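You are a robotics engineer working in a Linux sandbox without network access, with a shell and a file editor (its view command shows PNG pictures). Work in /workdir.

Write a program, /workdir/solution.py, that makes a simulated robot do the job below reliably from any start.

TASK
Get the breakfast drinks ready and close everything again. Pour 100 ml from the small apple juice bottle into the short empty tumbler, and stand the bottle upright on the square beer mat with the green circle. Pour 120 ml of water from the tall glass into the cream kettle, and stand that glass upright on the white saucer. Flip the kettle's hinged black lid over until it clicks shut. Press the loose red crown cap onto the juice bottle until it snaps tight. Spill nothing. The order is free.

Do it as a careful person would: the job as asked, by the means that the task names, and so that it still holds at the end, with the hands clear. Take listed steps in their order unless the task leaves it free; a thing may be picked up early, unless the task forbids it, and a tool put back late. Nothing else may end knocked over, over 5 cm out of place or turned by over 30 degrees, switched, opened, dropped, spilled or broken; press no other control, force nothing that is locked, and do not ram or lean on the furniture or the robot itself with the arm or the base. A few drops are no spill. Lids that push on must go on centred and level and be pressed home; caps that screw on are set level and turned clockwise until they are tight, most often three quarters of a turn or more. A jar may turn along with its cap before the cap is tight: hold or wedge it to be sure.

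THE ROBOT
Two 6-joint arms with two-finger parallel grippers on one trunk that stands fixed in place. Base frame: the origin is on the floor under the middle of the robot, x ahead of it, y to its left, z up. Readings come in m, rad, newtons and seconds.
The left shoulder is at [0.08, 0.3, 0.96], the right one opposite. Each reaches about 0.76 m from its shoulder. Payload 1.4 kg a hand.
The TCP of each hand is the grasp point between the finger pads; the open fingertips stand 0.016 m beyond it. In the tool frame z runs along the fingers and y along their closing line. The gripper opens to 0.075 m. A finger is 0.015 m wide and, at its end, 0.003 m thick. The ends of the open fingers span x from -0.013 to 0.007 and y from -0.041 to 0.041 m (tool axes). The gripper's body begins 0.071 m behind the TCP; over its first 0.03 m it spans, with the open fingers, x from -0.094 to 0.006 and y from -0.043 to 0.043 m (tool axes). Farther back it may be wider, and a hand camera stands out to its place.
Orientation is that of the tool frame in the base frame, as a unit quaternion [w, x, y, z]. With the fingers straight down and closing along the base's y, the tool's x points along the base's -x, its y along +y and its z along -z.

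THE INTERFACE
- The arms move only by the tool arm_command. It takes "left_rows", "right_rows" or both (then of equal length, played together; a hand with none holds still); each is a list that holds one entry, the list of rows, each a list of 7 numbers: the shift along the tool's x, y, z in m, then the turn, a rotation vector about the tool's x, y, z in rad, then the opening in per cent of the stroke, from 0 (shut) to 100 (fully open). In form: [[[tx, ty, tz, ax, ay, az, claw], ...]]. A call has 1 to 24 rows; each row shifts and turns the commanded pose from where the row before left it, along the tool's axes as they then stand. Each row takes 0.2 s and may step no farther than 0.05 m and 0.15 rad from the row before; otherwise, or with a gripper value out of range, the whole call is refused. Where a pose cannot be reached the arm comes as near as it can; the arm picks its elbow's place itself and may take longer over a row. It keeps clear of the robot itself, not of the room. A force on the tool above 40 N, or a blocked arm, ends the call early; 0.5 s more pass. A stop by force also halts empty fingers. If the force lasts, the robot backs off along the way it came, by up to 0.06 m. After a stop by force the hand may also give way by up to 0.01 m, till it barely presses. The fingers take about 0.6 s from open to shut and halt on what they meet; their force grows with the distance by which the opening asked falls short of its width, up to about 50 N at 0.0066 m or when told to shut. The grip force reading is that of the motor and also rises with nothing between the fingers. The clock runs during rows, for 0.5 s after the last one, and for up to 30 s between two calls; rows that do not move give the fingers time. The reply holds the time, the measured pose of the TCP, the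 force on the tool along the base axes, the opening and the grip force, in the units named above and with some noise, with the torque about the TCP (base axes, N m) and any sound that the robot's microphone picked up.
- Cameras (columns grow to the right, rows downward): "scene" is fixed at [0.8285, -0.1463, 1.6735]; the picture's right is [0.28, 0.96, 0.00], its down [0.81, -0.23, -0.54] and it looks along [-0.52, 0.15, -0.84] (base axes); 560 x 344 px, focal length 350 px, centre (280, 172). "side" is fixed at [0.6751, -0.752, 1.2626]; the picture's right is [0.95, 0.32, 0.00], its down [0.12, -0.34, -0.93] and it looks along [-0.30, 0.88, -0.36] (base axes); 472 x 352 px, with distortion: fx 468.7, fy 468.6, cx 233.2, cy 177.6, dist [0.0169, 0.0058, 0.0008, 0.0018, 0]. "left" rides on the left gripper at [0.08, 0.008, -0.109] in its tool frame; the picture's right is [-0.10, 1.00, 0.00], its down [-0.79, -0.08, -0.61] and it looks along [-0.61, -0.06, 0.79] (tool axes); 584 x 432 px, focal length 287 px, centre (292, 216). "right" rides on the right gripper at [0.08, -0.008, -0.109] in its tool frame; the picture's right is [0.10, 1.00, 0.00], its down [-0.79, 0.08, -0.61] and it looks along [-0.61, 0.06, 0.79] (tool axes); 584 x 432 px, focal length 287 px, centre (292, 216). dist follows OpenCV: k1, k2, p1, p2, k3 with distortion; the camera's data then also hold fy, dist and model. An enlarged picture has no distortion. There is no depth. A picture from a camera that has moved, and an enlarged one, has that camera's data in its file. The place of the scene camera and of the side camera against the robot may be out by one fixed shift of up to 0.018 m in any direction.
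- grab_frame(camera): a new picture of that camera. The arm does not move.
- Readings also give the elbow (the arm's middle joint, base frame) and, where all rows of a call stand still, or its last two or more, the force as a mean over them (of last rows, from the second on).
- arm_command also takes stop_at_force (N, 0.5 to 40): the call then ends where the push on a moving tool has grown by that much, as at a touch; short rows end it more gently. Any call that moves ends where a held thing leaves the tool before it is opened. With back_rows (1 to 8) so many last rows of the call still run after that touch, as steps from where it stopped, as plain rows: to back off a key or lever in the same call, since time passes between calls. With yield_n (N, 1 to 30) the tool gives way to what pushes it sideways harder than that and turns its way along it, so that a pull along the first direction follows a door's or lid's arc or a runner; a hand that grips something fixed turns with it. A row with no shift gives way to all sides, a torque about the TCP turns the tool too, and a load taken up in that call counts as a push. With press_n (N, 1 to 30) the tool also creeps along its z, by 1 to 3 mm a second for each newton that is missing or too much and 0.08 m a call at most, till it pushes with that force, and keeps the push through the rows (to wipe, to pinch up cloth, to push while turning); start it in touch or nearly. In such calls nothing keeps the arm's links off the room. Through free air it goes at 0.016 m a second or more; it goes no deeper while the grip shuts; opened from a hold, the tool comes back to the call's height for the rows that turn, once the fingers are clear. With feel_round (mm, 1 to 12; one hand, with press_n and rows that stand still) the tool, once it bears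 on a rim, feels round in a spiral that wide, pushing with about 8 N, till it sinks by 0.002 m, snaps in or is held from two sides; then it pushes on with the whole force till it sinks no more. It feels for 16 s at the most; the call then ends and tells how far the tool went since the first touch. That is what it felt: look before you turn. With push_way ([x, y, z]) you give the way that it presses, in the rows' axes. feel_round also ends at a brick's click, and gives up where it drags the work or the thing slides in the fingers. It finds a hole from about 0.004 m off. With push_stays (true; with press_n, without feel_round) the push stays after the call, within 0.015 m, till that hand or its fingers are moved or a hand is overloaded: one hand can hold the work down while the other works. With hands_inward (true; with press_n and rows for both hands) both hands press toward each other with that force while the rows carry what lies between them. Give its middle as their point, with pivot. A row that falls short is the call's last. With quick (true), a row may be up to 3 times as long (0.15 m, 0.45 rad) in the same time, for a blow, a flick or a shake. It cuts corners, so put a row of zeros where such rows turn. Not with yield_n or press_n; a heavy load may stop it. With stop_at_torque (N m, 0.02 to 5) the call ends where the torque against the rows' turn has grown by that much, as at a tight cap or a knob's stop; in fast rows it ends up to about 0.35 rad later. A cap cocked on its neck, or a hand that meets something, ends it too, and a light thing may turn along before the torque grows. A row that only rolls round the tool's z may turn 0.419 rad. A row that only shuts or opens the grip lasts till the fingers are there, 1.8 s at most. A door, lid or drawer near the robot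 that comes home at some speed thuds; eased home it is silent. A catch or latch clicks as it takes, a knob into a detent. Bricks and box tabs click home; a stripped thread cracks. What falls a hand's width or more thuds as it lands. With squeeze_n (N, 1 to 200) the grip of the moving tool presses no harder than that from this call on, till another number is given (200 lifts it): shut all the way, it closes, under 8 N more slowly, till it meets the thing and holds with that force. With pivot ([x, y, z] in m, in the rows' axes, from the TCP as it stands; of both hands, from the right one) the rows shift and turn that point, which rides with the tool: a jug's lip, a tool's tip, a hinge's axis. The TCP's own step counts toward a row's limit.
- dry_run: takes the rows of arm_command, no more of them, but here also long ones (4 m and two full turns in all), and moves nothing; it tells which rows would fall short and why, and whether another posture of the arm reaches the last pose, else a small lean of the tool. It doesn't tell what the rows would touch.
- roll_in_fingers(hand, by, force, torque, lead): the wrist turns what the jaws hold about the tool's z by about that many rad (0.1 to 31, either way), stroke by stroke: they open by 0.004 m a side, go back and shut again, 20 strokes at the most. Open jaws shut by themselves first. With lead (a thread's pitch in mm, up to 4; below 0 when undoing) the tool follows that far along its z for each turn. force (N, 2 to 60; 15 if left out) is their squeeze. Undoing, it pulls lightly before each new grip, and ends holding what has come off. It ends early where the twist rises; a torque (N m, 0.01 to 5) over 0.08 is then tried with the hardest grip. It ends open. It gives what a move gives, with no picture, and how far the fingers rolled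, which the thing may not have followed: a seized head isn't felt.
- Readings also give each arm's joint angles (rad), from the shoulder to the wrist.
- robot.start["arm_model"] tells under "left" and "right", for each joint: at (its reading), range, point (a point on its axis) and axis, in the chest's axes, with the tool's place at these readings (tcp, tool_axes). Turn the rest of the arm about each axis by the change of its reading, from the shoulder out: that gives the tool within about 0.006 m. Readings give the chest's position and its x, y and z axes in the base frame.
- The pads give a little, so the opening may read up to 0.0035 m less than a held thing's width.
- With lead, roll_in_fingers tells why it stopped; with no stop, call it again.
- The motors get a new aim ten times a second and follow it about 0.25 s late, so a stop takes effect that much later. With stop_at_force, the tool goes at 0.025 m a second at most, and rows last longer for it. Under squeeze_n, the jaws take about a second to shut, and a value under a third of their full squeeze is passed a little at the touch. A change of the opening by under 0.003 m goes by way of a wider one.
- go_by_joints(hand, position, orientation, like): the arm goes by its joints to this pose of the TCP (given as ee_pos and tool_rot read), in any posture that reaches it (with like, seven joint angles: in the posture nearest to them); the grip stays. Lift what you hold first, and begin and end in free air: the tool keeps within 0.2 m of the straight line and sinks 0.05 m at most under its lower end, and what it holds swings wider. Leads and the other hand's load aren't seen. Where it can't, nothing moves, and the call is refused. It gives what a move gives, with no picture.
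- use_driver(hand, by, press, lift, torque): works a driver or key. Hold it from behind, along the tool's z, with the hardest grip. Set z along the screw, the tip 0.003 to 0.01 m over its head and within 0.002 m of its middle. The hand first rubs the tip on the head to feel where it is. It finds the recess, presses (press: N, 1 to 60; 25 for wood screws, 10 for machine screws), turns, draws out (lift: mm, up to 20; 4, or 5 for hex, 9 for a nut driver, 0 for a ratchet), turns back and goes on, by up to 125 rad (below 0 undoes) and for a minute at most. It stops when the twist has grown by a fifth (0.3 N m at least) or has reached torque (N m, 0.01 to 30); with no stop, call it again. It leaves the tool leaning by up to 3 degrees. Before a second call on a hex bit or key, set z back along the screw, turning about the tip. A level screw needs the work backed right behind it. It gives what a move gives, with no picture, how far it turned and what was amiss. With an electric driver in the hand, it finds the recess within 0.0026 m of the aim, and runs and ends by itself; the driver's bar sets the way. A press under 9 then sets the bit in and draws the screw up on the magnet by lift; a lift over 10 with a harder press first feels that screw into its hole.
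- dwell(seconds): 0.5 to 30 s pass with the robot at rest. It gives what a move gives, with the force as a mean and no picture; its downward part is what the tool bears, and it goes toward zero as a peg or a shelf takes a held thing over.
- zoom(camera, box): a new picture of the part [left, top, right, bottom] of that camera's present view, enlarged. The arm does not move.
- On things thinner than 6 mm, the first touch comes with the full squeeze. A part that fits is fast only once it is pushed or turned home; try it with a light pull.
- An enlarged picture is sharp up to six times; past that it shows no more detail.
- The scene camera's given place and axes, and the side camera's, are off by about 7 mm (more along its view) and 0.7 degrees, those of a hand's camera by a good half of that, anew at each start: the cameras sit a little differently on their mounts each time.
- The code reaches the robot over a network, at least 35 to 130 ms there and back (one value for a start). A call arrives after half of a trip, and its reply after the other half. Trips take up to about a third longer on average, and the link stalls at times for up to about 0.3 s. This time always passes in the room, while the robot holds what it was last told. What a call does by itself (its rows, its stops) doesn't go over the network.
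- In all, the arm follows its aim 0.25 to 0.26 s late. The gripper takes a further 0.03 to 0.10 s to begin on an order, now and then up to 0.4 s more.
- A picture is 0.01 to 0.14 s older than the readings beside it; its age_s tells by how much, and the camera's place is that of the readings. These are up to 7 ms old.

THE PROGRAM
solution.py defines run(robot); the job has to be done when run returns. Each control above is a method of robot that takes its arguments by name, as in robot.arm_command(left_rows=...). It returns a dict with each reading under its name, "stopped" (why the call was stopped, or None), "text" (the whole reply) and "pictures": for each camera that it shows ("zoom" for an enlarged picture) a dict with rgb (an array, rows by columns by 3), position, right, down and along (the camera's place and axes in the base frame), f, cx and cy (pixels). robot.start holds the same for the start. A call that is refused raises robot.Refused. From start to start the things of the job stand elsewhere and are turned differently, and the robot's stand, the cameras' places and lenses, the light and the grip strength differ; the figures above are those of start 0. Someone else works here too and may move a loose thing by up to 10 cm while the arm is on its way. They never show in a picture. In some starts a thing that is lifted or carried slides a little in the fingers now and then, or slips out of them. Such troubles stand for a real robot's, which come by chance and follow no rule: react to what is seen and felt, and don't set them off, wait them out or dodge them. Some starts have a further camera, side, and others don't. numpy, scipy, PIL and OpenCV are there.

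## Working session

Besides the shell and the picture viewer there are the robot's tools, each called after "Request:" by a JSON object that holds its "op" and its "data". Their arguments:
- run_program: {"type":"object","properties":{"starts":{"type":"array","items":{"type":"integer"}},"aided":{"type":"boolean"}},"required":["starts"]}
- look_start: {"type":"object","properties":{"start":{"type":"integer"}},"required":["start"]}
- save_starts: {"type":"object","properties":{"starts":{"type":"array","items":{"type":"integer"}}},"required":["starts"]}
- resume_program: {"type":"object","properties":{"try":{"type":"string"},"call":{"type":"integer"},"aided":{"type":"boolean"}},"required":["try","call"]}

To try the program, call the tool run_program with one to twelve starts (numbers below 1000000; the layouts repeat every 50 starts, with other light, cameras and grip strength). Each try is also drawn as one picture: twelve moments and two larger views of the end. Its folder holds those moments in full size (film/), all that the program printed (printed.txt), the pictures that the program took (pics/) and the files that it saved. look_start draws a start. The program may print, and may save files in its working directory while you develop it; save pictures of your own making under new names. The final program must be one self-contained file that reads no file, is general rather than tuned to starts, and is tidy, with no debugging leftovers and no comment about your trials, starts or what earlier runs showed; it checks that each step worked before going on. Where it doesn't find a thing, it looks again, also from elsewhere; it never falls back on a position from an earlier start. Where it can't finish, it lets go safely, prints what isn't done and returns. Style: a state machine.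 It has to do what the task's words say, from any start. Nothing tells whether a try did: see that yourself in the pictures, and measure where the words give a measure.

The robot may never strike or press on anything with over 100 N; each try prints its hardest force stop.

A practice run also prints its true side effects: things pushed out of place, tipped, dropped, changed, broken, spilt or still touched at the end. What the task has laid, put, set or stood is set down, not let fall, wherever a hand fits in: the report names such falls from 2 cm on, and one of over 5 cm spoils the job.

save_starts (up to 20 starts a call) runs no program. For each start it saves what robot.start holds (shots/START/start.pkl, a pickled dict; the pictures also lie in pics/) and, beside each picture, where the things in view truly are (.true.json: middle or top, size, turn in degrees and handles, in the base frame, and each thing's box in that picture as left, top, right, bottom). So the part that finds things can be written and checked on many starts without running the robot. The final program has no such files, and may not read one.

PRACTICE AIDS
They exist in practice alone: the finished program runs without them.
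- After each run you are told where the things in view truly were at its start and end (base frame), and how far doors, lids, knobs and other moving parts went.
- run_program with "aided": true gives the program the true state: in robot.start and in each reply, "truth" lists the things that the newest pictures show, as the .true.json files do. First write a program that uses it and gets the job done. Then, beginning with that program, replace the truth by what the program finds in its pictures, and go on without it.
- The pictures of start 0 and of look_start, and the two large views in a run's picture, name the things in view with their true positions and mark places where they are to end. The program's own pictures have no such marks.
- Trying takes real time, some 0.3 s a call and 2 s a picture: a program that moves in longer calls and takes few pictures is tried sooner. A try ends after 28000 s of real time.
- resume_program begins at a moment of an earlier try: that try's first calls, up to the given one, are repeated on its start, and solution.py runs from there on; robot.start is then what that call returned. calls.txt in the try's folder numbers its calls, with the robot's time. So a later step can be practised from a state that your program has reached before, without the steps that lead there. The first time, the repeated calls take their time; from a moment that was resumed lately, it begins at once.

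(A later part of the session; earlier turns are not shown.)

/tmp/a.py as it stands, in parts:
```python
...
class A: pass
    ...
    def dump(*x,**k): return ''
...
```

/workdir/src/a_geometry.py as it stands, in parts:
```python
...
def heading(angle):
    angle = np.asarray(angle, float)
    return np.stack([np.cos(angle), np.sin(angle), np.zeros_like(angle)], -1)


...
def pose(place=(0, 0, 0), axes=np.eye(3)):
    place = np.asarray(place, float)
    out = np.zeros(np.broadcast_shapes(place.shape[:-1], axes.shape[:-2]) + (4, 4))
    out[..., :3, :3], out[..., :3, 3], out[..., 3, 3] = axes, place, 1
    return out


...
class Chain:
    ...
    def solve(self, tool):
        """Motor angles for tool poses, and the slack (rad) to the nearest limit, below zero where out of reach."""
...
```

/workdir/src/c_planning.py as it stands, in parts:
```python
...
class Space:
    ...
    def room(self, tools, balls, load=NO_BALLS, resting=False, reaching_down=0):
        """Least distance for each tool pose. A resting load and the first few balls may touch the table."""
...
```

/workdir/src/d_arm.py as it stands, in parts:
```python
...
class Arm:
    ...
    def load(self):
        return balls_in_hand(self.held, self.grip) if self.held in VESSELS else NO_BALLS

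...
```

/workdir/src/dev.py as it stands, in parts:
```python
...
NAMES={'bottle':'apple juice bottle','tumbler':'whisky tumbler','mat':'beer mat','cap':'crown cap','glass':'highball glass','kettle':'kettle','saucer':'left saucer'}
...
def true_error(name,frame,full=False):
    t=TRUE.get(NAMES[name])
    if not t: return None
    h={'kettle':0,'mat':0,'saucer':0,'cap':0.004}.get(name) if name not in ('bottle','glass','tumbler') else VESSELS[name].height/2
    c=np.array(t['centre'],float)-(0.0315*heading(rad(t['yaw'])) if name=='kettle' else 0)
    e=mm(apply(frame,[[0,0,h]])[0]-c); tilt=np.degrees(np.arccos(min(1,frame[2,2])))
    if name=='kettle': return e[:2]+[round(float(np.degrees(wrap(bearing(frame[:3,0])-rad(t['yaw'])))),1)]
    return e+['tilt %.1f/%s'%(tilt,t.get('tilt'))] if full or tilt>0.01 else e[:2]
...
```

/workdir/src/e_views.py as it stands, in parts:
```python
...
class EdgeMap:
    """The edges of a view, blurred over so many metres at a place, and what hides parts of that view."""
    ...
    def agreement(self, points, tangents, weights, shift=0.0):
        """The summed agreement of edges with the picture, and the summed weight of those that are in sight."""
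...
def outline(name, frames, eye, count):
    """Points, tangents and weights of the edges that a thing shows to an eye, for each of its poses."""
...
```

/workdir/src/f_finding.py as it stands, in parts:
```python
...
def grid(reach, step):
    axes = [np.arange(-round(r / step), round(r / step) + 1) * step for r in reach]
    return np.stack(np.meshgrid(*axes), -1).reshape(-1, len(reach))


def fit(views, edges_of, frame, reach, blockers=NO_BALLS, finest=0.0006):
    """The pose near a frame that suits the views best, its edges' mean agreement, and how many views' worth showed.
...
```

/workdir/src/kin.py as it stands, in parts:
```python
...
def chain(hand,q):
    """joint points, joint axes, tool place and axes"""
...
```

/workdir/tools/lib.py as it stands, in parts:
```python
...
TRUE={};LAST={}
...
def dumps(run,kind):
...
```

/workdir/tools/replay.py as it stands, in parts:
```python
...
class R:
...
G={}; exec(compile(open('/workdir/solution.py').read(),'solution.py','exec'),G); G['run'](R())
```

```bash
cd /workdir && cat src/h_job.py
```

```text
# ---------------------------------------------------------------------------------------------------------------
# The job, as a state machine: each state does one step, checks it and returns the next state.
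# ---------------------------------------------------------------------------------------------------------------

SHORTFALL, OFF_CENTRE = 4.0, 0.014
MOST_PULSES, MOST_TROUBLES = 6, 6
PRESSES = (2, 4, 6, 8, 10, 12, 14, 16)
CAP_NUDGES = (0.0, 0.0, 0.001, -0.001)
NEEDS = {"bottle": "survey", "glass": "survey", "cap": "bottle", "lid": "glass"}


@dataclass
class Drink:
    """One pour of the job. It is made in brisk pulses, which do not dribble, with a look at the level after each."""

    vessel: str
    receiver: str
    stand: str
    amount: float
    first_pulse: float
    ready_tilt: float
    most_tilt: float
    throw: float
    content: float = None
    poured: float = 0.0
    pulses: int = 0
    peak: float = None
    tilt_error: float = 0.0

    @property
    def unmeasured(self):
        return self.peak is not None

    @property
    def wanting(self):
        return self.amount - self.poured > SHORTFALL and self.pulses < MOST_PULSES

    @property
    def weight(self):
        return EMPTY_WEIGHTS[self.vessel] + 0.0098 * (self.content - self.poured)

    def tilts(self, peak):
        """The tilt at the end of each row of a pulse."""
        return np.interp(np.arange(1, 22), [0, 4, 16, 21], [self.ready_tilt, peak, peak, self.ready_tilt - Pour.LOWERING])

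    def outflow(self, peak, error):
        """The millilitres that have run out at the end of each row of a pulse."""
        tilts = np.interp(np.arange(0.125, 21, 0.25), np.arange(22), np.r_[self.ready_tilt, self.tilts(peak)])
        return VESSELS[self.vessel].poured(self.content - self.poured, tilts + error, ROW_TIME / 4)[3::4]

    def next_peak(self):
        wanted = (self.amount if self.pulses else self.first_pulse) - self.poured
        peaks = np.linspace(self.ready_tilt, self.most_tilt, 30)
        return np.interp(wanted, [self.outflow(peak, self.tilt_error)[-1] for peak in peaks], peaks)

    def learn(self, poured):
        """Takes in what a look showed to have been poured in all, and the error of the tilt that explains it."""
        errors = self.tilt_error + rad(np.linspace(-3, 3, 13))
        self.tilt_error = np.interp(poured - self.poured, [self.outflow(self.peak, error)[-1] for error in errors], errors)
        self.poured, self.peak = poured, None


class Job:
    def __init__(self, robot):
        self.arms = {hand: Arm(robot, hand) for hand in SIDE}
        self.table = Table(robot, self.arms)
        self.drinks = {"bottle": Drink("bottle", "tumbler", "mat", 100, 75, rad(69), rad(96), 0.016),
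                       "glass": Drink("glass", "kettle", "saucer", 120, 112, rad(54), rad(85), 0.017)}
        self.to_do, self.part, self.troubles = ["survey", "bottle", "cap", "glass", "lid"], "survey", Counter()
        self.arm, self.presses = self.arms["left"], 0
        self.drink = self.pour = self.source = self.mouth = None

    def run(self):
        state = self.withdraw
        while state:
            say('STATE', state.__name__, self.part, 't', LAST.get('time'))
            try:
                state = state()
            except (Trouble, self.table.robot.Refused) as trouble:
                say('TROUBLE', trouble)
                print(f"Trouble with the {self.part}: {trouble}")
                self.troubles[self.part] += 1
                state = self.recover if self.troubles[self.part] <= MOST_TROUBLES + 2 else self.finish

    def done(self):
        """Ticks off the present part. Once a drink has been closed, its vessel is to be looked at a last time."""
        self.to_do.remove(self.part)
        if NEEDS.get(self.part) in self.drinks:
            self.to_do.append(NEEDS[self.part])
        return self.clear_hands

    def withdraw(self):
        for arm in self.arms.values():
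            arm.opening = 0.0
            arm.follow([shifted(arm.goal, [-0.08, 0, 0.1]), arm.chain.tool(PARKED[arm.hand])])
            arm.hop(arm.goal)
        return self.survey

    def survey(self):
        self.table.survey(rad(3) * (self.troubles["survey"] % 3))
        for name, drink in self.drinks.items():
            drink.content = self.table.gauge(name, (drink.amount, np.inf), lookouts=2)
            if drink.content is None:
                raise Trouble(f"the level in the {name} is not to be seen")
        self.order_parts()
        return self.done()

    def order_parts(self):
        """Begins with the drink after which both have more room."""
        table, merits = self.table, {}
        things = dict(table.things)
        for first, second in (("bottle", "glass"), ("glass", "bottle")):
            merit = plan_transfer(table, self.drinks[first])[0]
            table.things[first] = pose(table.seat(self.drinks[first].stand))
            table.lid_angle = 0.0 if first == "glass" else LID_OPEN
            both = [merit, plan_transfer(table, self.drinks[second])[0]]
            say('   order', first, mm(both))
            merits[first] = min(both) + 0.2 * sum(both)
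            table.things, table.lid_angle = dict(things), LID_OPEN
        if merits["glass"] > merits["bottle"]:
            self.to_do = ["survey", "glass", "lid", "bottle", "cap"]

    def clear_hands(self):
        for arm in self.arms.values():
            way_out, arm.way_out = arm.way_out, None
            if way_out is not None:
                arm.follow([shifted(arm.goal, way_out)], speed=0.07)
        for arm in self.arms.values():
            self.table.park(arm)
        return self.choose

    def choose(self):
        """Takes the next part that can be done; one that keeps giving trouble waits for the others."""
        parts = [part for part in self.to_do if NEEDS.get(part) not in self.to_do and self.troubles[part] < MOST_TROUBLES]
        if not parts:
            return self.finish
        self.part = min(parts, key=lambda part: self.troubles[part] // 3)
        return {"survey": self.survey, "cap": self.take_cap, "lid": self.shut_lid}.get(self.part, self.check_drink)

    def reach_for(self, name, tool, away, opening):
        """Brings the open hand round a thing, looking at it before and after. Tells whether it is still there."""
        arm, table = self.arm, self.table
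        arm.opening = opening
        table.travel(arm, shifted(tool, away))
        arm.settle(0.003, 1)
        if table.confirm(name):
            return False
        arm.way_out = away
        arm.follow([shifted(tool, 0.15 * away)], speed=0.07)
        arm.settle()
        arm.follow([tool], speed=0.03)
        arm.settle()
        return not table.confirm(name)

    def grasp(self, name, grip):
        """Shuts the fingers on a standing thing, which that brings into the middle between them."""
        arm, opening = self.arm, self.arm.opening
        arm.open_to(0.0)
        say('   grasp', name, 'width', arm.width, 'tool err', mm(arm.tool[:3, 3] - arm.goal[:3, 3]))
        if abs(arm.width - GRIP_WIDTHS[name]) > 0.005:
            arm.open_to(opening)
            self.table.doubted.add(name)
            raise Trouble(f"the fingers did not close on the {name}")
        self.source = self.table.things.pop(name)[:3, 3]
        grip = np.linalg.inv(arm.tool) @ pose(self.source, rot_about(2, bearing((arm.tool @ grip)[:3, 0])))
        grip[1, 3] = -grip[1, 2] * (0.08 if name in VESSELS else 0.0)
        arm.hold(name, grip)

    def set_down(self, place):
        """Lowers what the hand holds onto a place till that bears it, and lets go."""
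        arm = self.arm
        tool = standing_tools(place, arm.grip, bearing((arm.goal @ arm.grip)[:3, 0]))
        for height in (0.04, 0.025, 0.01):
            arm.hop(shifted(tool, height * UP))
        if arm.borne > 0.7 * arm.weight:
            arm.settle(0.003)
        for share in (0.6, 0.5, 0.0):
            arm.hop(shifted(tool, -0.002 * UP), share * arm.weight)
        say('   down: tool err', mm(arm.tool[:3, 3] - tool[:3, 3]), 'true err', true_error(arm.held, arm.tool @ arm.grip, True))
        self.let_go(place[2])

    def let_go(self, height):
        arm, name = self.arm, self.arm.held
        self.table.note(name, pose([*(arm.tool @ arm.grip)[:2, 3], height]))
        arm.held = None
        arm.open_to(STROKE if name in VESSELS else CAP_OPENING)
        arm.relax()

    def check_drink(self):
        """A drink is done when enough has been poured and its vessel stands in the middle of its stand."""
        table = self.table
        drink = self.drink = self.drinks[self.part]
        table.review([drink.vessel])
        if drink.unmeasured:
            self.measure(lookouts=3)
        if drink.unmeasured:
            raise Trouble("the level is not to be seen")
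        off_centre = np.linalg.norm((table.place(drink.vessel) - table.place(drink.stand))[:2])
        say('   standing off by', mm([off_centre]), 'true', true_error(drink.vessel, table.things[drink.stand]))
        return self.take_vessel if drink.wanting or off_centre > OFF_CENTRE else self.done()

    def take_vessel(self):
        table, drink, name = self.table, self.drink, self.part
        if drink.wanting:
            table.confirm(drink.receiver)
        merit, hand, grip = plan_transfer(table, drink)
        say('   plan', name, hand, mm([merit]), mm(np.linalg.inv(grip)[:3, 3]), 'pitch %.0f' % np.degrees(np.arcsin(-grip[2, 2])))
        if merit < 0:
            raise Trouble(f"no room to handle the {name}")
        self.arm, self.pour = self.arms[hand], None
        tool, away, _ = plan_stand(table.space(hand, [name]), name, table.place(name), grip)
        if not self.reach_for(name, tool, away, STROKE):
            return self.clear_hands
        self.grasp(name, grip)
        return self.lift_vessel

    def lift_vessel(self):
        arm, weight, standing = self.arm, self.drink.weight, self.arm.goal
        arm.reset_trim()
        arm.hop(standing, weight / 2)
        for height in (0.005, 0.02, 0.04, HOVER):
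            arm.hop(shifted(standing, height * UP), weight)
            say('      lift', height, 'borne %.1f of %.1f' % (arm.borne, weight), 'tool err', mm(arm.tool[:3, 3] - arm.goal[:3, 3]), 'true err', true_error(arm.held, arm.tool @ arm.grip, True))
            if arm.borne < weight / 2:
                arm.report_slip()
        self.table.check_grip(arm)
        arm.way_out = None
        return self.carry_to_receiver if self.drink.wanting else self.carry_to_stand

    def pouring_tools(self, tilts):
        return self.pour.vessel_pose(np.asarray(tilts, float)) @ np.linalg.inv(self.arm.grip)

    def tilt_between(self, first, last):
        self.arm.follow(self.pouring_tools(np.linspace(first, last, 12)), speed=0.1, spin=0.4)

    def carry_to_receiver(self):
        arm, table, drink = self.arm, self.table, self.drink
        if table.review() or self.pour is None or np.any(self.pour.place != table.place(drink.receiver)):
            self.pour, merit = plan_pour(table.space(arm.hand), drink, table.place(drink.receiver), arm.grip)
            say('   pour plan', mm([merit]), 'way/turn', np.degrees([self.pour.way, self.pour.turn]).round(), mm([self.pour.gap, self.pour.short, self.pour.aside]))
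            if merit < -0.02:
                raise Trouble(f"no room to pour into the {drink.receiver}")
        table.travel(arm, self.pouring_tools([0])[0])
        return self.pour_pulse

    def pour_pulse(self):
        arm, table, drink = self.arm, self.table, self.drink
        raised = drink.ready_tilt - Pour.LOWERING
        if table.confirm(drink.receiver):
            return self.carry_to_receiver
        self.tilt_between(0, raised)
        try:
            table.check_grip(arm)
            if not table.confirm(drink.receiver, needed=False):
                self.tip(raised)
        finally:
            self.tilt_between(raised, 0)
        table.check_grip(arm)
        if drink.unmeasured:
            self.measure(lookouts=0)
        return self.carry_to_stand if drink.unmeasured or not drink.wanting else self.carry_to_receiver

    def tip(self, raised):
        arm, drink = self.arm, self.drink
        for tool in self.pouring_tools(np.linspace(raised, drink.ready_tilt, 4)[1:]):
            arm.hop(tool)
        arm.settle(0.003)
        say('   ready: tool err', mm(arm.tool[:3, 3] - arm.goal[:3, 3]), 'true err', true_error(drink.vessel, self.table.pose_of(drink.vessel), True))
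        drink.peak, drink.pulses = drink.next_peak(), drink.pulses + 1
        outflow = drink.outflow(drink.peak, drink.tilt_error)
        say('   PULSE', drink.vessel, 'peak %.2f error %.2f expect %.1f from %.1f' % (np.degrees(drink.peak), np.degrees(drink.tilt_error), outflow[-1], drink.content - drink.poured))
        arm.send(arm.aims_for(self.pouring_tools(drink.tilts(drink.peak)), arm.weight - 0.0098 * outflow))

    def measure(self, lookouts):
        """Reads how much has been poured: juice in the tumbler; water by what is left, as the kettle is opaque."""
        drink = self.drink
        expected = drink.poured + drink.outflow(drink.peak, drink.tilt_error)[-1]
        span = np.array([max(drink.poured - 10, expected - 55), expected + 55])
        self.arm.rest(1.0)
        if drink.receiver == "tumbler":
            poured = self.table.gauge(drink.receiver, span, lookouts)
        else:
            left = self.table.gauge(drink.vessel, drink.content - span[::-1], lookouts)
            poured = None if left is None else drink.content - left
        if poured is not None:
            drink.learn(poured)
            say('   POURED', drink.vessel, '%.1f (expected %.1f) error now %.2f' % (poured, expected, np.degrees(drink.tilt_error)))

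    def hover_over(self, place, without=(), least_merit=-np.inf):
        """Carries the vessel to above a place from which the hand can get away."""
        arm, table = self.arm, self.table
        tool, way_out, merit = plan_stand(table.space(arm.hand, without), arm.held, place, arm.grip)
        say('   stand plan', mm([merit]))
        if merit < least_merit:
            raise Trouble(f"no room to set the {arm.held} down")
        table.travel(arm, shifted(tool, HOVER * UP))
        arm.way_out = way_out

    def carry_to_stand(self):
        arm, table, drink = self.arm, self.table, self.drink
        table.review()
        self.hover_over(table.seat(drink.stand), [drink.stand], -0.005)
        table.check_grip(arm)
        if drink.unmeasured:
            self.measure(lookouts=2)
        if drink.wanting and not drink.unmeasured:
            return self.carry_to_receiver
        if table.confirm(drink.stand):
            return self.carry_to_stand
        self.set_down(table.seat(drink.stand))
        return self.clear_hands

    def take_cap(self):
        table = self.table
        table.review(["cap", "bottle"])
        merit, hand, grip = plan_capping(table)
        say('   cap plan', hand, mm([merit]), 'pitch %.0f' % np.degrees(np.arccos(-grip[2, 2])))
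        if merit < 0:
            raise Trouble("no room to handle the cap")
        arm = self.arm = self.arms[hand]
        tool = plan_cap(table.space(hand, ["cap"]), table.place("cap"), grip)[0]
        if not self.reach_for("cap", tool, 0.05 * UP, CAP_OPENING):
            return self.clear_hands
        self.grasp("cap", grip)
        self.find_cap_in_hand([0.008, 0.005, 0])
        arm.follow([shifted(tool, 0.05 * UP)], speed=0.06)
        arm.way_out, self.presses = None, 0
        return self.carry_cap

    def find_cap_in_hand(self, reach):
        arm, held = self.arm, self.table.pose_of("cap")
        views = self.table.views_round([arm.hand], held[:3, 3], 0.035)
        for view in views:
            view.robot_balls = NO_BALLS
        frame, agreement, _ = fit(views, partial(outline, "cap"), held, [*reach, 0, 0, 0], finest=0.0002)
        say('      cap in hand', dump('cap', views=views, held=held, reach=reach, tool=arm.tool, frame=frame), mm((np.linalg.inv(held) @ frame)[:3, 3]), 'q %.2f' % agreement, 'grip', mm((np.linalg.inv(arm.tool) @ frame)[:3, 3]), 'err', true_error('cap', frame, True))
        if agreement < 0.4:
            raise Trouble("the cap does not sit well in the fingers")
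        arm.grip = np.linalg.inv(arm.tool) @ frame

    def carry_cap(self):
        arm, table = self.arm, self.table
        mouth = table.place("bottle") + VESSELS["bottle"].height * UP
        tool, merit = plan_cap(table.space(arm.hand, ["bottle"]), mouth, arm.grip)
        if merit < 0:
            raise Trouble("no room to set the cap on")
        table.travel(arm, shifted(tool, 0.045 * UP))
        arm.settle()
        if table.confirm("bottle"):
            return self.carry_cap
        self.mouth = mouth
        self.find_cap_in_hand([0, 0.002, 0.005])
        return self.aim_cap

    def aim_cap(self):
        """Brings the cap over the mouth. The hand's camera sees both, so its own errors cancel."""
        arm, table = self.arm, self.table
        for height, reach in ((0.032, 0.01), (0.022, 0.003)):
            self.lower_cap(height)
            views = table.views_round([arm.hand], self.mouth, 0.035)
            cap = np.array([[*table.pose_of("cap")[:3, 3] + CAP_HEIGHT / 2 * UP, CAP_RADIUS + 0.001]])
            frame, agreement, seen = fit(views, mouth_ring, pose(self.mouth), [reach, reach, 0, 0, 0, 0], cap, 0.0002)
            say('      mouth', dump('mouth', views=views, before=self.mouth, frame=frame, cap=table.pose_of('cap'), tool=arm.tool), mm(frame[:3, 3] - self.mouth), 'q %.2f seen %.2f' % (agreement, seen), 'err', true_error('bottle', frame), 'cap err', true_error('cap', table.pose_of('cap'), True))
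            if agreement < 0.45:
                table.doubted.add("bottle")
                raise Trouble("the bottle's mouth is not to be seen")
            self.mouth = frame[:3, 3]
        self.mouth = self.mouth + CAP_NUDGES[self.presses] * table.pose_of("cap")[:3, 0]
        for height in (0.014, 0.009, 0.005):
            self.lower_cap(height)
        for _ in range(4):
            if self.lower_cap(0.003) < 0.0005:
                break
        return self.press_cap

    def lower_cap(self, height):
        """Takes the cap to a height over the mouth; returns how far to the side of it that leaves the cap."""
        arm = self.arm
        arm.rebase()
        arm.follow([shifted(arm.goal, self.mouth + height * UP - self.table.pose_of("cap")[:3, 3])], speed=0.02)
        say('      lower', height, 'model', mm(self.table.pose_of('cap')[:3, 3] - self.mouth), 'true cap-mouth', cap_offset())
        return np.linalg.norm((self.table.pose_of("cap")[:3, 3] - self.mouth)[:2])

    def press_cap(self):
        """Presses harder and harder till the cap snaps. If it met the mouth at another height than thought, it was aimed
        amiss; then it is pressed only lightly, and aimed anew with that height."""
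        arm, table = self.arm, self.table
        arm.heard, arm.way_out = "", 0.04 * UP
        self.lower_cap(-0.006)
        touch = table.pose_of("cap")[:3, 3]
        for force in PRESSES:
            arm.follow([arm.goal], weight=-force)
            moved = table.pose_of("cap")[:3, 3] - touch
            say('      press', force, 'model', mm(moved), 'true cap-mouth', cap_offset())
            amiss = force >= 8 and abs(touch[2] - self.mouth[2]) > 0.0012 and moved[2] > -0.003
            if "snap" in arm.heard or amiss or np.linalg.norm(moved[:2]) > 0.006:
                break
        arm.follow([arm.goal], weight=0.0)
        if "snap" in arm.heard:
            arm.held = None
            arm.open_to(CAP_OPENING)
            arm.relax()
            say('   capped', cap_offset())
            return self.done()
        self.mouth, self.presses = np.r_[self.mouth[:2], touch[2]], self.presses + 1
        arm.follow([shifted(arm.goal, 0.048 * UP)], speed=0.04)
        if self.presses == len(CAP_NUDGES):
            raise Trouble("the cap does not snap on")
        self.find_cap_in_hand([0.004, 0.002, 0])
        return self.aim_cap

    def shut_lid(self):
        table = self.table
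        table.review(["kettle"])
        kettle = table.things["kettle"]
        options = [(*plan_lid(table.space(hand, ["lid"]), kettle), arm) for hand, arm in self.arms.items()]
        choice, merit, arm = max(options, key=lambda option: option[1])
        say('   lid plan', arm.hand, mm([o[1] for o in options]))
        if merit < -0.01:
            raise Trouble("no room to shut the lid")
        self.arm, arm.opening = arm, 0.0
        table.travel(arm, lid_stroke(kettle, choice, LID_BEHIND))
        arm.settle(0.003, 1)
        if table.confirm("kettle"):
            return self.clear_hands
        arm.heard, angle = "", LID_BEHIND
        for lower, force in ((rad(40), 0), (rad(15), 0), (0, 0), (0, 4), (0, 10)):
            arm.follow(lid_stroke(kettle, choice[None], np.linspace(angle, lower, 12)), speed=0.06, weight=-force)
            arm.rest()
            angle = lower
            if "click" in arm.heard:
                break
        arm.follow([arm.goal], weight=0.0)
        arm.follow(lid_stroke(kettle, choice[None], np.linspace(angle, rad(70), 8)), speed=0.1)
        if "click" not in arm.heard:
            raise Trouble("the lid did not click")
        table.lid_angle = 0.0
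        return self.done()

    def recover(self):
        """Lets go safely of whatever is held, so that its part can be tried again."""
        arm, table = self.arm, self.table
        if self.troubles[self.part] > MOST_TROUBLES:
            table.doubted.clear()
        if arm.held and arm.slipped and (arm.width < 0.004 or (arm.held in VESSELS and arm.borne < arm.weight / 2)):
            self.let_go(self.source[2])
        elif arm.held in VESSELS:
            if arm.width < arm.first_width - NARROWING:
                heights, radii = VESSELS[arm.held].outer[:1:-1].T
                slide = np.interp(arm.width / 2 + 0.001, radii, heights) - np.linalg.inv(arm.grip)[2, 3]
                arm.grip = arm.grip @ pose(-slide * UP)
            self.hover_over(self.source)
            self.set_down(self.source)
        elif arm.held:
            arm.follow([shifted(arm.goal, 0.03 * UP)], speed=0.05, weight=0.0)
            table.travel(arm, shifted(plan_cap(table.space(arm.hand), self.source, arm.grip)[0], 0.05 * UP))
            arm.way_out = 0.05 * UP
            self.set_down(self.source)
        return self.clear_hands

    def finish(self):
        print("Not done: " + ", ".join(self.to_do) if self.to_do else "All done.")
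        for drink in self.drinks.values():
            print(f"Poured {drink.poured:.0f} ml of {drink.amount} ml into the {drink.receiver}.")


def run(robot):
    robot = Rec(robot)
    Job(robot).run()
```

```bash
cd /workdir && cat src/dev.py && cat /tmp/g2.py && cat tools/lib.py && cat tools/lg && cat tools/replay.py
```

```text
import pickle,time
LOG=[]
LAST={}
TRUE={}
OUT=open('out.txt','w')
np.set_printoptions(precision=4,suppress=True,linewidth=200)
def say(*a): print('[%d]'%(len(LOG)-1),*a,file=OUT,flush=True)
class Rec:
    def __init__(s,robot): s.r=robot; s.start=robot.start; s.Refused=robot.Refused; s.T=TRUE; s.log('start',{},robot.start,0)
    def log(s,name,kw,rep,dt):
        e={k:v for k,v in rep.items() if k!='pictures'}
        e['pictures']={c:{k:v for k,v in p.items() if k!='rgb'} for c,p in rep.get('pictures',{}).items()}
        LAST.update(e)
        for t in rep.get('truth') or []:
            o=s.T.get(t['name']); s.T[t['name']]=t
            if o and 'centre' in t and np.linalg.norm(np.subtract(o['centre'],t['centre']))>0.004 and t['name'] not in s.carried(): say('   !!! MOVED',t['name'],o['centre'],t['centre'],name)
        LOG.append((name,kw,e,dt))
        with open('log.pkl','ab') as f: pickle.dump(LOG[-1],f)
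        extra=[l for l in rep['text'].split('\n') if not l.startswith(('left','right','chest','time','taken')) and 'its own' not in l]
        if extra or rep.get('stopped'): say('   REPLY',name,rep.get('stopped'),extra)
    def carried(s):
        out=['kettle lid']
        for n in ('bottle','glass','cap'):
            t=s.T.get(NAMES[n])
            if t and any(np.linalg.norm(np.subtract(LAST[h+'_ee_pos'],t['centre']))<0.05 and LAST[h+'_width']<0.065 for h in SIDE): out.append(NAMES[n])
        return out
    def __getattr__(s,name):
        def f(**kw):
            t=time.time(); rep=getattr(s.r,name)(**kw); s.log(name,kw,rep,time.time()-t); return rep
        return f
_init=View.__init__
def _tag(s,name,picture): _init(s,name,picture); s.index=len(LOG)-1
View.__init__=_tag
def dump(kind,**kw):
    kw['views']=[{k:v for k,v in vars(v).items() if k!='rgb'} for v in kw.get('views',[])]
    with open('dump.pkl','ab') as f: pickle.dump(dict(kw,kind=kind,call=len(LOG)-1,truth=dict(TRUE)),f)
    return ''
NAMES={'bottle':'apple juice bottle','tumbler':'whisky tumbler','mat':'beer mat','cap':'crown cap','glass':'highball glass','kettle':'kettle','saucer':'left saucer'}
def things_of(T):
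    out={}
    for n,m in NAMES.items():
        if m not in T: continue
        t=T[m]; p=np.array([*t['centre'][:2],t['foot_top_z'][0]]); y=rad(t['yaw'])
        if n=='kettle': p-=0.0315*heading(y)
        out[n]=pose(p,rot_about(2,y))
    return out
KETTLES={0: [0.508, -0.222], 1: [0.553, -0.143], 2: [0.656, -0.026], 3: [0.544, -0.112], 4: [0.623, -0.1], 5: [0.621, -0.121], 6: [0.632, -0.082], 7: [0.591, -0.15], 8: [0.595, -0.08], 9: [0.672, -0.23], 10: [0.61, -0.106], 11: [0.6, -0.177], 12: [0.631, -0.192], 13: [0.6, -0.09], 14: [0.576, -0.099], 15: [0.679, -0.178], 16: [0.57, -0.066], 17: [0.593, -0.188], 18: [0.629, -0.091], 19: [0.563, -0.166], 20: [0.64, -0.093], 21: [0.63, -0.093], 22: [0.607, -0.122], 23: [0.589, -0.194], 24: [0.499, -0.134], 25: [0.595, -0.126], 26: [0.538, -0.239], 27: [0.576, -0.104], 28: [0.614, -0.167], 29: [0.561, -0.178], 30: [0.601, -0.138], 31: [0.485, -0.142], 32: [0.593, -0.207], 33: [0.702, -0.139], 34: [0.595, -0.095]}
def which_start(T):
    c=np.array(T['kettle']['centre'][:2]); return min(KETTLES,key=lambda s:np.linalg.norm(c-KETTLES[s]))
def mm(v): return (np.array(v,float)*1e3).round(1).tolist()
def true_error(name,frame,full=False):
    t=TRUE.get(NAMES[name])
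    if not t: return None
    h={'kettle':0,'mat':0,'saucer':0,'cap':0.004}.get(name) if name not in ('bottle','glass','tumbler') else VESSELS[name].height/2
    c=np.array(t['centre'],float)-(0.0315*heading(rad(t['yaw'])) if name=='kettle' else 0)
    e=mm(apply(frame,[[0,0,h]])[0]-c); tilt=np.degrees(np.arccos(min(1,frame[2,2])))
    if name=='kettle': return e[:2]+[round(float(np.degrees(wrap(bearing(frame[:3,0])-rad(t['yaw'])))),1)]
    return e+['tilt %.1f/%s'%(tilt,t.get('tilt'))] if full or tilt>0.01 else e[:2]
def cap_offset():
    c,b=TRUE.get('crown cap'),TRUE.get(NAMES['bottle'])
    return c and b and (mm(np.subtract(c['centre'],b['centre'])-[0,0,0.099]),c.get('tilt'),b.get('tilt'))
#END
import pickle,numpy as np
rows=pickle.load(open('/tmp/g1.pkl','rb'))
for r in rows:
    sc=r['sc'][:,0]; seen=r['sc'][:,1]; sh=r['sh']; T=np.degrees(r['turns']); S=r['slides']*1e3
    i0,j0=np.argmin(abs(T)),np.argmin(abs(S))
    k0=sc[:,i0,j0].argmax(); h0=sc[k0,i0,j0]
    pen=0.0008*(np.linalg.norm(sh,axis=1)*1e3)[:,None,None]**2+0.006*np.abs(T)[:,None]+0.003*np.abs(S)
    k,i,j=np.unravel_index((sc-pen).argmax(),sc.shape)
    k2,i2,j2=np.unravel_index((sc).argmax(),sc.shape)
    print(r['run'][9:],r['call'],r['name'][0],'h0 %.2f/%.2f'%(h0,seen[k0,i0,j0]),'| pen t %3.0f s %5.1f %.2f'%(T[i],S[j],sc[k,i,j]),'| raw t %3.0f s %5.1f %.2f'%(T[i2],S[j2],sc[k2,i2,j2]),'| true tilt',r['tilt'],'first %.1f'%r['ftilt'],r['ferr'][:3])
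import sys,os; sys.path.insert(0,'/workdir/tools')
from runio import load,pics
from mont import mont
from truth import truth,start
import pickle,glob,time
for _f in os.environ.get('MODS','a_geometry b_things c_planning d_arm e_views f_finding g_table h_job').split():
    exec(compile(open('/workdir/src/%s.py'%_f).read(),_f,'exec'))
np.set_printoptions(precision=2,suppress=True,linewidth=220)
_d=open('/workdir/src/dev.py').read()
exec(_d[_d.index('NAMES='):_d.index('#END')])
def say(*a): pass
TRUE={};LAST={}
def rd(r,h):
    w,x,y,z=r[h+'_tool_rot']; return pose(r[h+'_ee_pos'],Rotation.from_quat([x,y,z,w]).as_matrix())
def dots(im,px,col=(0,255,255),k=1,r=1):
    for u in np.reshape(px,(-1,2)):
        if np.all(np.abs(u)<5000): cv2.circle(im,tuple(int(v) for v in ((u+0.5)*k-0.5)*16),int(r*16),col,-1,cv2.LINE_AA,4)
    return im
def survey_views(run):
    P=pics(run); V=[]; st=load(run)[0][2]
    for p in P:
        if p['i']==0: continue
        v=View(p['cam'],p); v.zoomed=p['zoom']; v.state=p['state']
        if v.name in SIDE:
            r=rd(p['state'],v.name); v.joints=Chain(v.name).joints(r); v.on_tool=np.linalg.inv(r)@v.given
        B=[]
        for h in SIDE:
            c,r=Chain(h).balls(Chain(h).joints(rd(p['state'],h)),hand_balls(p['state'][h+'_width'])); B.append(np.column_stack([c,r]))
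        v.robot_balls=np.vstack(B); V.append(v)
    return V,{h:Chain(h).joints(rd(st,h)) for h in SIDE}
def dumps(run,kind):
    f='/workdir/runs/%s/dump.pkl'%run
    if not os.path.exists(f): return
    from PIL import Image
    L=load(run); fh=open(f,'rb')
    while True:
        try: e=pickle.load(fh)
        except Exception: break
        if e['kind']!=kind: continue
        V=[]
        for d in e['views']:
            v=View.__new__(View); vars(v).update(d); P=L[v.index][2]['pictures']; p=P.get('zoom') or P[v.name]
            v.rgb=np.array(Image.open(p['file']).convert('RGB')); V.append(v)
        e['views']=V; e['run']=run; TRUE.clear(); TRUE.update(e['truth']); yield e
#!/bin/bash
# lg RUN FROM TO [exclude-regex]
awk -v a=$2 -v b=$3 '{n=substr($1,2)+0; if(n>=a && n<=b) print}' /workdir/runs/$1/out.txt | grep -v "\['stops so far: [0-9]*'\]" | grep -v "${4:-XXXX}" | sed 's/   */ /g' | cut -c1-${W:-190}
# replays a logged run against solution.py (same calls), in /tmp/replay/<run>
import sys,os; sys.path.insert(0,'/workdir/tools')
from runio import load
import numpy as np
from PIL import Image
run=sys.argv[1]; L=load(run); d='/tmp/replay/'+run; os.makedirs(d,exist_ok=True); os.chdir(d)
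for f in ('log.pkl','dump.pkl'):
    if os.path.exists(f): os.remove(f)
def full(rep):
    r=dict(rep); r['pictures']={c:{**{k:v for k,v in p.items() if k not in('state','truth')},'rgb':np.array(Image.open(p['file']).convert('RGB'))} for c,p in rep['pictures'].items()}; return r
class R:
    class Refused(Exception): pass
    def __init__(s): s.i=0; s.start=full(L[0][2])
    def __getattr__(s,name):
        def f(**kw):
            s.i+=1
            if L[s.i][0]!=name: print('DIVERGED at',s.i,name,L[s.i][0]); sys.exit()
            return full(L[s.i][2])
        return f
G={}; exec(compile(open('/workdir/solution.py').read(),'solution.py','exec'),G); G['run'](R())
```

```bash
cd /workdir && cat /tmp/g1.py; ls runs | tail -20; W=200 tools/lg 017_start1 85 125 "lift"
```

```text
exec(open('/workdir/tools/lib.py').read())
import glob
rows=[]
for run in sorted(os.path.basename(p) for p in glob.glob('/workdir/runs/017_*')):
    for e in dumps(run,'grip'):
        name,first,tool=e['name'],e['first'],e['tool']
        if first[2,2]<0.94 or not e['views']: continue
        t=TRUE[NAMES[name]]; v=e['views'][0]
        em=EdgeMap(v,first[:3,3],0.0008,e['blockers'])
        h=(np.linalg.inv(first)@tool)[2,3]
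        turns=rad(np.arange(-14,14.1,1)); slides=np.arange(-0.028,0.0071,0.0035)
        T,S=np.meshgrid(turns,slides,indexing='ij')
        frames=first@pose(h*UP,rot_about(1,T))@pose((S-h)[...,None]*UP)
        ed=outline(name,frames.reshape(-1,4,4),v.camera[:3,3],48)
        sh=grid([0.0061,0.0061],0.0015); sc=[]
        for s in sh:
            a,seen=em.agreement(*ed,s*v.scale(first[:3,3])); sc.append((a/ed[2].shape[-1],seen/ed[2].shape[-1]))
        sc=np.array(sc).reshape(len(sh),2,len(turns),len(slides))
        rows.append(dict(run=run,call=e['call'],name=name,sc=sc.astype(np.float32),sh=sh,turns=turns,slides=slides,tilt=t['tilt'],ferr=true_error(name,first,True),ftilt=np.degrees(np.arccos(min(1,first[2,2])))))
pickle.dump(rows,open('/tmp/g1.pkl','wb'))
015_start11
015_start2
015_start3
015_start4
015_start5
015_start6
015_start7
015_start8
015_start9
016_start1
016_start10
016_start8
017_start0
017_start1
017_start10
017_start18
017_start21
017_start4
017_start5
017_start7
[85] grip glass turn 0.0 [0.8, -0.1, -0.0] q 0.65 seen 0.84 first err [-0.2, 0.4, -0.2, 'tilt 0.4/1'] fit err [0.6, 0.2, -0.2, 'tilt 0.4/1']
[85] STATE carry_to_receiver glass t 126.8
[86] locate kettle ['scene'] reach 0.035 moved [0.0, 0.6, 0.0] q 0.80 seen 1.00 err [0.3, 0.7, 0.4]
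[87] locate tumbler ['scene'] reach 0.035 moved [-5.0, -24.4, 0.0] q 0.57 seen 0.31 err [-4.3, -25.6]
[88] locate bottle ['scene'] reach 0.035 moved [-0.6, -3.4, 0.0] q 0.37 seen 0.15 err [-0.9, -2.7]
[88] pour plan [28.6] way/turn [ 53. -74.] [45.2, 19.3, -0.6]
[88] !!! MOVED highball glass [0.546, 0.049, 0.878] [0.427, -0.281, 1.074] arm_command
[89] STATE pour_pulse glass t 133.0
[90] locate kettle ['scene'] reach 0.035 moved [0.0, 0.6, 0.0] q 0.83 seen 0.66 err [0.3, 0.7, -0.1]
[90] !!! MOVED highball glass [0.427, -0.281, 1.074] [0.453, -0.245, 1.019] arm_command
[92] grip glass turn 0.0 [-1.3, -0.5, -6.1] q 0.65 seen 0.89 first err [6.7, 2.7, 3.4, 'tilt 41.8/41'] fit err [2.9, -0.2, -0.7, 'tilt 41.8/41']
[93] locate kettle ['scene'] reach 0.035 moved [0.6, 1.2, 0.0] q 0.84 seen 0.58 err [0.9, 1.3, -1.1]
[93] !!! MOVED highball glass [0.453, -0.245, 1.019] [0.461, -0.239, 1.018] go_by_joints
[99] ready: tool err [-1.1, -0.6, -3.8] true err [0.1, -2.8, -0.2, 'tilt 54.0/53']
[99] PULSE glass peak 79.13 error 0.00 expect 112.0 from 193.9
[99] !!! MOVED highball glass [0.464, -0.231, 0.986] [0.456, -0.23, 0.988] arm_command
[100] REPLY arm_command stopped in row 22 (left hand): the arm was blocked; the commanded pose is now the measured one ['stops so far: 1', 'stopped in row 22 (left hand): the arm was blocked; the comm
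[100] !!! MOVED highball glass [0.456, -0.23, 0.988] [0.46, -0.237, 1.004] go_by_joints
[101] !!! MOVED highball glass [0.46, -0.237, 1.004] [0.426, -0.279, 1.073] arm_command
[103] grip glass turn 3.8 [1.8, -2.2, 0.4] q 0.63 seen 0.93 first err [5.0, -4.1, 4.7, 'tilt 0.7/4'] fit err [1.2, -3.1, 5.0, 'tilt 4.3/4']
[105] level glass ['scene'] 0.0530 88.8 ml q 0.67 seen 0.83 rival 0.56
[105] POURED glass 105.2 (expected 112.0) error now -0.79
[105] STATE carry_to_receiver glass t 154.2
[106] locate kettle ['scene'] reach 0.035 moved [0.6, 1.2, 0.0] q 0.83 seen 0.65 err [0.9, 1.3, -0.1]
[107] locate tumbler ['scene'] reach 0.035 moved [1.8, 0.0, 0.0] q 0.72 seen 1.00 err [2.5, -1.2]
[108] locate bottle ['scene'] reach 0.035 moved [0.6, 0.6, 0.0] q 0.72 seen 0.87 err [0.3, 1.3]
[108] TROUBLE no free way for the left hand
[108] STATE recover glass t 154.2
[108] stand plan [29.7]
[108] !!! MOVED highball glass [0.426, -0.279, 1.073] [0.545, 0.047, 0.883] arm_command
[109] !!! MOVED highball glass [0.545, 0.047, 0.883] [0.545, 0.048, 0.861] go_by_joints
[110] !!! MOVED highball glass [0.545, 0.048, 0.861] [0.546, 0.048, 0.847] go_by_joints
[111] !!! MOVED highball glass [0.546, 0.048, 0.847] [0.546, 0.048, 0.832] go_by_joints
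[112] !!! MOVED highball glass [0.546, 0.048, 0.832] [0.545, 0.048, 0.821] go_by_joints
[115] down: tool err [0.2, -1.4, 2.5] true err [2.1, -1.4, 2.4, 'tilt 0.5/0']
[117] STATE clear_hands glass t 167.8
[119] STATE choose glass t 174.7
[119] STATE check_drink glass t 174.7
[120] locate kettle ['scene'] reach 0.035 moved [-0.6, 0.0, 0.0] q 0.78 seen 1.00 err [-0.3, 0.1, 0.4]
[121] locate tumbler ['scene'] reach 0.035 moved [1.8, 0.0, 0.0] q 0.74 seen 0.85 err [2.5, -1.2]
[122] locate bottle ['scene'] reach 0.035 moved [0.6, 0.6, 0.0] q 0.72 seen 1.00 err [0.3, 1.3]
[123] locate glass ['scene'] reach 0.035 moved [-1.4, 3.0, 0.0] q 0.72 seen 0.89 err [1.0, 1.1]
[123] standing off by [354.5] true [-264.8, -234.9]
[123] STATE take_vessel glass t 174.7
[124] locate kettle ['scene'] reach 0.035 moved [-0.6, 0.0, 0.0] q 0.78 seen 1.00 err [-0.3, 0.1, 0.4]
[124] plan glass left [29.1] [4.9, 0.0, 109.1] pitch 10
```

```bash
cd /workdir && cat > /tmp/rp1.py <<'E'
import sys,os; sys.path.insert(0,'/workdir/tools')
src=open('/workdir/tools/replay.py').read()
src=src.replace("G['run'](R())","""
_route=G['Space'].route
def route(self,start,goal,balls,load=G['NO_BALLS']):
    out=_route(self,start,goal,balls,load)
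    if out is None:
        print('ends',self.room(np.array([start,goal]),balls,load)); print(np.degrees(self.chain.solve(np.array([start,goal]))[0]).round(1), self.chain.solve(np.array([start,goal]))[1]); print(G['gap_between'](start,goal)); sys.exit()
    return out
G['Space'].route=route
G['run'](R())""")
exec(src)
E
OMP_NUM_THREADS=1 timeout 500 python3 /tmp/rp1.py 017_start1
```

```text
Trouble with the glass: the glass slipped in the fingers
ends [ 0.036  -0.0015]
[[-60.6  47.5  42.    6.8   8.4  -0.1]
 [-60.2  54.7  26.8  18.7   8.   -0.6]] [ 0.1801 -0.0075]
(np.float64(0.008362097280718905), np.float64(0.06571428571429619))
```

```bash
cd /workdir && cat > /tmp/c1.py <<'E'
exec(open('/workdir/tools/lib.py').read())
import glob
def match(edge_map, name, frame, reach):
    edges, scale = outline(name, frame, edge_map.view.camera[:3, 3], 48), edge_map.view.scale(frame[:3, 3])
    step = 0.7 * max(1.0, 0.0007 * scale)
    shifts = grid([reach * scale] * 2, step)
    for _ in range(2):
        scores, seen = edge_map.agreement(*edges, shifts[:, None])
        shift, score, share = shifts[scores.argmax()], scores.max(), seen[scores.argmax()]
        shifts = shift + grid([step] * 2, step / 7)
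    return shift/scale, score/edges[2].sum(), share/edges[2].sum()
rng=np.random.default_rng(int(sys.argv[1]))
rows=[]
runs=sorted(os.path.basename(p) for p in glob.glob('/workdir/runs/01[67]_*'))
for run in runs[int(sys.argv[1])::2]:
    for e in dumps(run,'locate'):
        if e['reach'][0]!=0.035 or not e['views']: continue
        name,views,bl=e['name'],e['views'],e['blockers']
        t=TRUE.get(NAMES[name])
        if not t or t.get('tilt',0)>5: continue
        err=true_error(name,pose(e['around']))
        maps=[EdgeMap(v,e['around'],0.0007,bl) for v in views]
        def pres(p): 
            r=[match(m,name,pose(p),0.007) for m in maps]; return np.array([[*x[0],x[1],x[2]] for x in r])
        row=dict(run=run,call=e['call'],name=name,cams=[v.name for v in views],err=err,cases=[])
        for d in (0,0.015,0.025,0.045):
            p=e['around']+d*heading(rng.uniform(0,6.3))
            f,q,s=fit(views,partial(outline,name),pose(p),[0.035,0.035,0,0,0,0],bl)
            row['cases'].append(dict(d=d,here=pres(p),there=pres(f[:3,3]),moved=np.linalg.norm(f[:3,3]-p),q=q,s=s))
        rows.append(row)
pickle.dump(rows,open('/tmp/c1_%s.pkl'%sys.argv[1],'wb'))
E
export OMP_NUM_THREADS=1; time (python3 /tmp/c1.py 0 & python3 /tmp/c1.py 1; wait)
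```

```text
real	3m11.393s
user	4m59.765s
sys	0m51.663s
```

```bash
cd /workdir && cat > /tmp/c2.py <<'E'
import pickle,numpy as np
np.set_printoptions(precision=2,suppress=True,linewidth=200)
rows=sum([pickle.load(open('/tmp/c1_%d.pkl'%i,'rb')) for i in (0,1)],[])
print(len(rows))
for name in ('kettle','glass','bottle','tumbler','cap','mat','saucer'):
  for multi in (False,True):
    R=[r for r in rows if r['name']==name and (len(r['cams'])>1 or r['cams'][0]!='scene')==multi]
    if not R: continue
    print(name,'hand' if multi else 'scene',len(R))
    for k in range(4):
        A=[]
        for r in R:
            c=r['cases'][k]; h=c['here'][:,2:].sum(0); t=c['there'][:,2:].sum(0)
            if h[1]>0.4: A.append((h[0]/h[1],h[0]/max(t[0],1e-3),h[1]))
        A=np.array(A)
        print('   d',R[0]['cases'][k]['d'],len(A),'q',np.percentile(A[:,0],[0,2,10,50,90,98,100]),'ratio',np.percentile(A[:,1],[0,2,10,50,90,98,100]))
E
python3 /tmp/c2.py
```

```text
832
kettle scene 223
   d 0 222 q [0.4  0.52 0.54 0.75 0.8  0.83 0.84] ratio [0.98 0.99 0.99 1.   1.01 1.03 1.03]
   d 0.015 222 q [0.21 0.24 0.29 0.43 0.68 0.77 0.8 ] ratio [0.29 0.34 0.41 0.64 0.9  0.98 1.01]
   d 0.025 222 q [0.02 0.07 0.11 0.23 0.46 0.53 0.61] ratio [0.03 0.1  0.18 0.34 0.6  0.71 0.81]
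   d 0.045 220 q [-0.05 -0.01  0.02  0.09  0.23  0.36  0.42] ratio [-0.07 -0.02  0.03  0.13  0.34  0.47  0.57]
kettle hand 7
   d 0 7 q [0.54 0.55 0.56 0.63 0.65 0.66 0.66] ratio [0.99 0.99 0.99 1.   1.   1.01 1.01]
   d 0.015 7 q [0.32 0.33 0.37 0.47 0.54 0.55 0.56] ratio [0.48 0.5  0.59 0.79 0.84 0.88 0.89]
   d 0.025 7 q [0.16 0.16 0.17 0.22 0.29 0.32 0.32] ratio [0.27 0.27 0.28 0.35 0.47 0.48 0.48]
   d 0.045 7 q [0.06 0.06 0.06 0.1  0.15 0.18 0.18] ratio [0.1  0.1  0.1  0.15 0.25 0.27 0.28]
glass scene 122
   d 0 121 q [0.06 0.38 0.65 0.7  0.74 0.76 0.78] ratio [0.08 0.53 0.99 1.   1.01 1.01 1.03]
   d 0.015 121 q [0.07 0.08 0.13 0.36 0.6  0.71 0.75] ratio [0.08 0.11 0.19 0.51 0.9  0.99 1.06]
   d 0.025 121 q [0.01 0.02 0.04 0.13 0.34 0.43 0.44] ratio [0.01 0.03 0.06 0.17 0.49 0.66 1.  ]
   d 0.045 118 q [-0.05 -0.02  0.01  0.09  0.23  0.39  0.41] ratio [-0.1  -0.02  0.02  0.13  0.33  0.54  0.72]
glass hand 42
   d 0 42 q [0.35 0.35 0.39 0.52 0.57 0.6  0.63] ratio [0.98 0.98 0.99 1.   1.02 1.07 1.16]
   d 0.015 42 q [0.08 0.13 0.2  0.26 0.39 0.44 0.48] ratio [0.18 0.32 0.38 0.56 0.78 0.89 0.94]
   d 0.025 42 q [0.02 0.06 0.08 0.15 0.26 0.34 0.35] ratio [0.05 0.11 0.15 0.26 0.56 0.68 0.7 ]
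   d 0.045 42 q [-0.    0.04  0.09  0.15  0.28  0.34  0.34] ratio [-0.01  0.08  0.15  0.26  0.52  0.83  1.1 ]
bottle scene 122
   d 0 120 q [0.11 0.45 0.53 0.63 0.7  0.73 0.73] ratio [0.17 0.98 0.99 1.   1.   1.02 1.02]
   d 0.015 119 q [0.06 0.07 0.11 0.27 0.51 0.6  0.7 ] ratio [0.09 0.1  0.17 0.39 0.96 0.99 1.05]
   d 0.025 118 q [0.02 0.06 0.09 0.13 0.27 0.38 0.68] ratio [0.03 0.1  0.13 0.21 0.44 0.67 1.  ]
   d 0.045 118 q [0.01 0.03 0.04 0.09 0.18 0.24 0.37] ratio [0.02 0.05 0.07 0.16 0.38 0.57 0.74]
bottle hand 36
   d 0 36 q [0.48 0.5  0.53 0.59 0.67 0.68 0.69] ratio [0.97 0.97 0.98 1.   1.01 1.03 1.03]
   d 0.015 36 q [0.12 0.13 0.16 0.24 0.35 0.42 0.43] ratio [0.17 0.2  0.24 0.43 0.58 0.72 0.77]
   d 0.025 36 q [0.06 0.07 0.1  0.18 0.25 0.35 0.35] ratio [0.08 0.11 0.16 0.28 0.42 0.46 0.49]
   d 0.045 34 q [0.01 0.04 0.08 0.13 0.18 0.23 0.3 ] ratio [0.02 0.07 0.12 0.21 0.5  0.68 0.83]
tumbler scene 215
   d 0 211 q [0.53 0.63 0.64 0.67 0.72 0.73 0.73] ratio [0.99 0.99 1.   1.   1.   1.01 1.24]
   d 0.015 210 q [0.1  0.13 0.19 0.32 0.52 0.62 0.66] ratio [0.16 0.2  0.27 0.47 0.78 0.98 1.04]
   d 0.025 210 q [-0.02 -0.    0.03  0.14  0.38  0.43  0.44] ratio [-0.03 -0.01  0.04  0.2   0.55  0.63  0.7 ]
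   d 0.045 211 q [-0.07 -0.04 -0.02  0.04  0.2   0.28  0.3 ] ratio [-0.09 -0.05 -0.03  0.06  0.3   0.4   0.76]
cap scene 10
   d 0 10 q [0.82 0.82 0.82 0.84 0.88 0.88 0.88] ratio [1. 1. 1. 1. 1. 1. 1.]
   d 0.015 10 q [0.41 0.41 0.42 0.48 0.58 0.64 0.66] ratio [0.46 0.47 0.49 0.56 0.7  0.77 0.78]
   d 0.025 10 q [0.03 0.03 0.05 0.17 0.19 0.24 0.25] ratio [0.03 0.04 0.07 0.18 0.23 0.27 0.28]
   d 0.045 10 q [0.03 0.04 0.07 0.09 0.14 0.18 0.18] ratio [0.03 0.04 0.05 0.11 0.17 0.2  0.21]
cap hand 23
   d 0 23 q [0.67 0.67 0.67 0.82 0.85 0.85 0.85] ratio [0.95 0.97 0.99 1.   1.   1.01 1.02]
   d 0.015 23 q [0.09 0.09 0.21 0.49 0.59 0.7  0.72] ratio [0.1  0.1  0.22 0.59 0.82 0.89 0.91]
   d 0.025 23 q [0.07 0.07 0.08 0.11 0.22 0.24 0.24] ratio [0.06 0.07 0.09 0.13 0.28 0.38 0.44]
   d 0.045 23 q [0.03 0.05 0.08 0.11 0.23 0.24 0.25] ratio [0.04 0.05 0.08 0.16 0.33 0.36 0.38]
mat scene 16
   d 0 14 q [0.89 0.9  0.9  0.91 0.93 0.93 0.93] ratio [1. 1. 1. 1. 1. 1. 1.]
   d 0.015 15 q [0.19 0.2  0.22 0.26 0.44 0.71 0.8 ] ratio [0.2  0.2  0.22 0.29 0.69 0.97 1.  ]
   d 0.025 15 q [0.15 0.15 0.16 0.24 0.29 0.31 0.31] ratio [0.16 0.16 0.17 0.27 0.39 0.55 0.6 ]
   d 0.045 15 q [-0.04 -0.04 -0.01  0.08  0.13  0.14  0.14] ratio [-0.03 -0.03  0.    0.09  0.33  0.36  0.37]
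saucer scene 16
   d 0 14 q [0.85 0.85 0.85 0.9  0.92 0.93 0.93] ratio [0.98 0.98 0.99 1.   1.   1.   1.  ]
   d 0.015 13 q [0.31 0.33 0.39 0.46 0.75 0.88 0.9 ] ratio [0.34 0.36 0.43 0.5  0.87 1.02 1.05]
   d 0.025 14 q [0.14 0.14 0.14 0.22 0.32 0.34 0.34] ratio [0.15 0.15 0.16 0.25 0.39 0.4  0.4 ]
   d 0.045 12 q [0.03 0.03 0.05 0.08 0.12 0.14 0.14] ratio [0.03 0.04 0.05 0.08 0.14 0.17 0.18]
```

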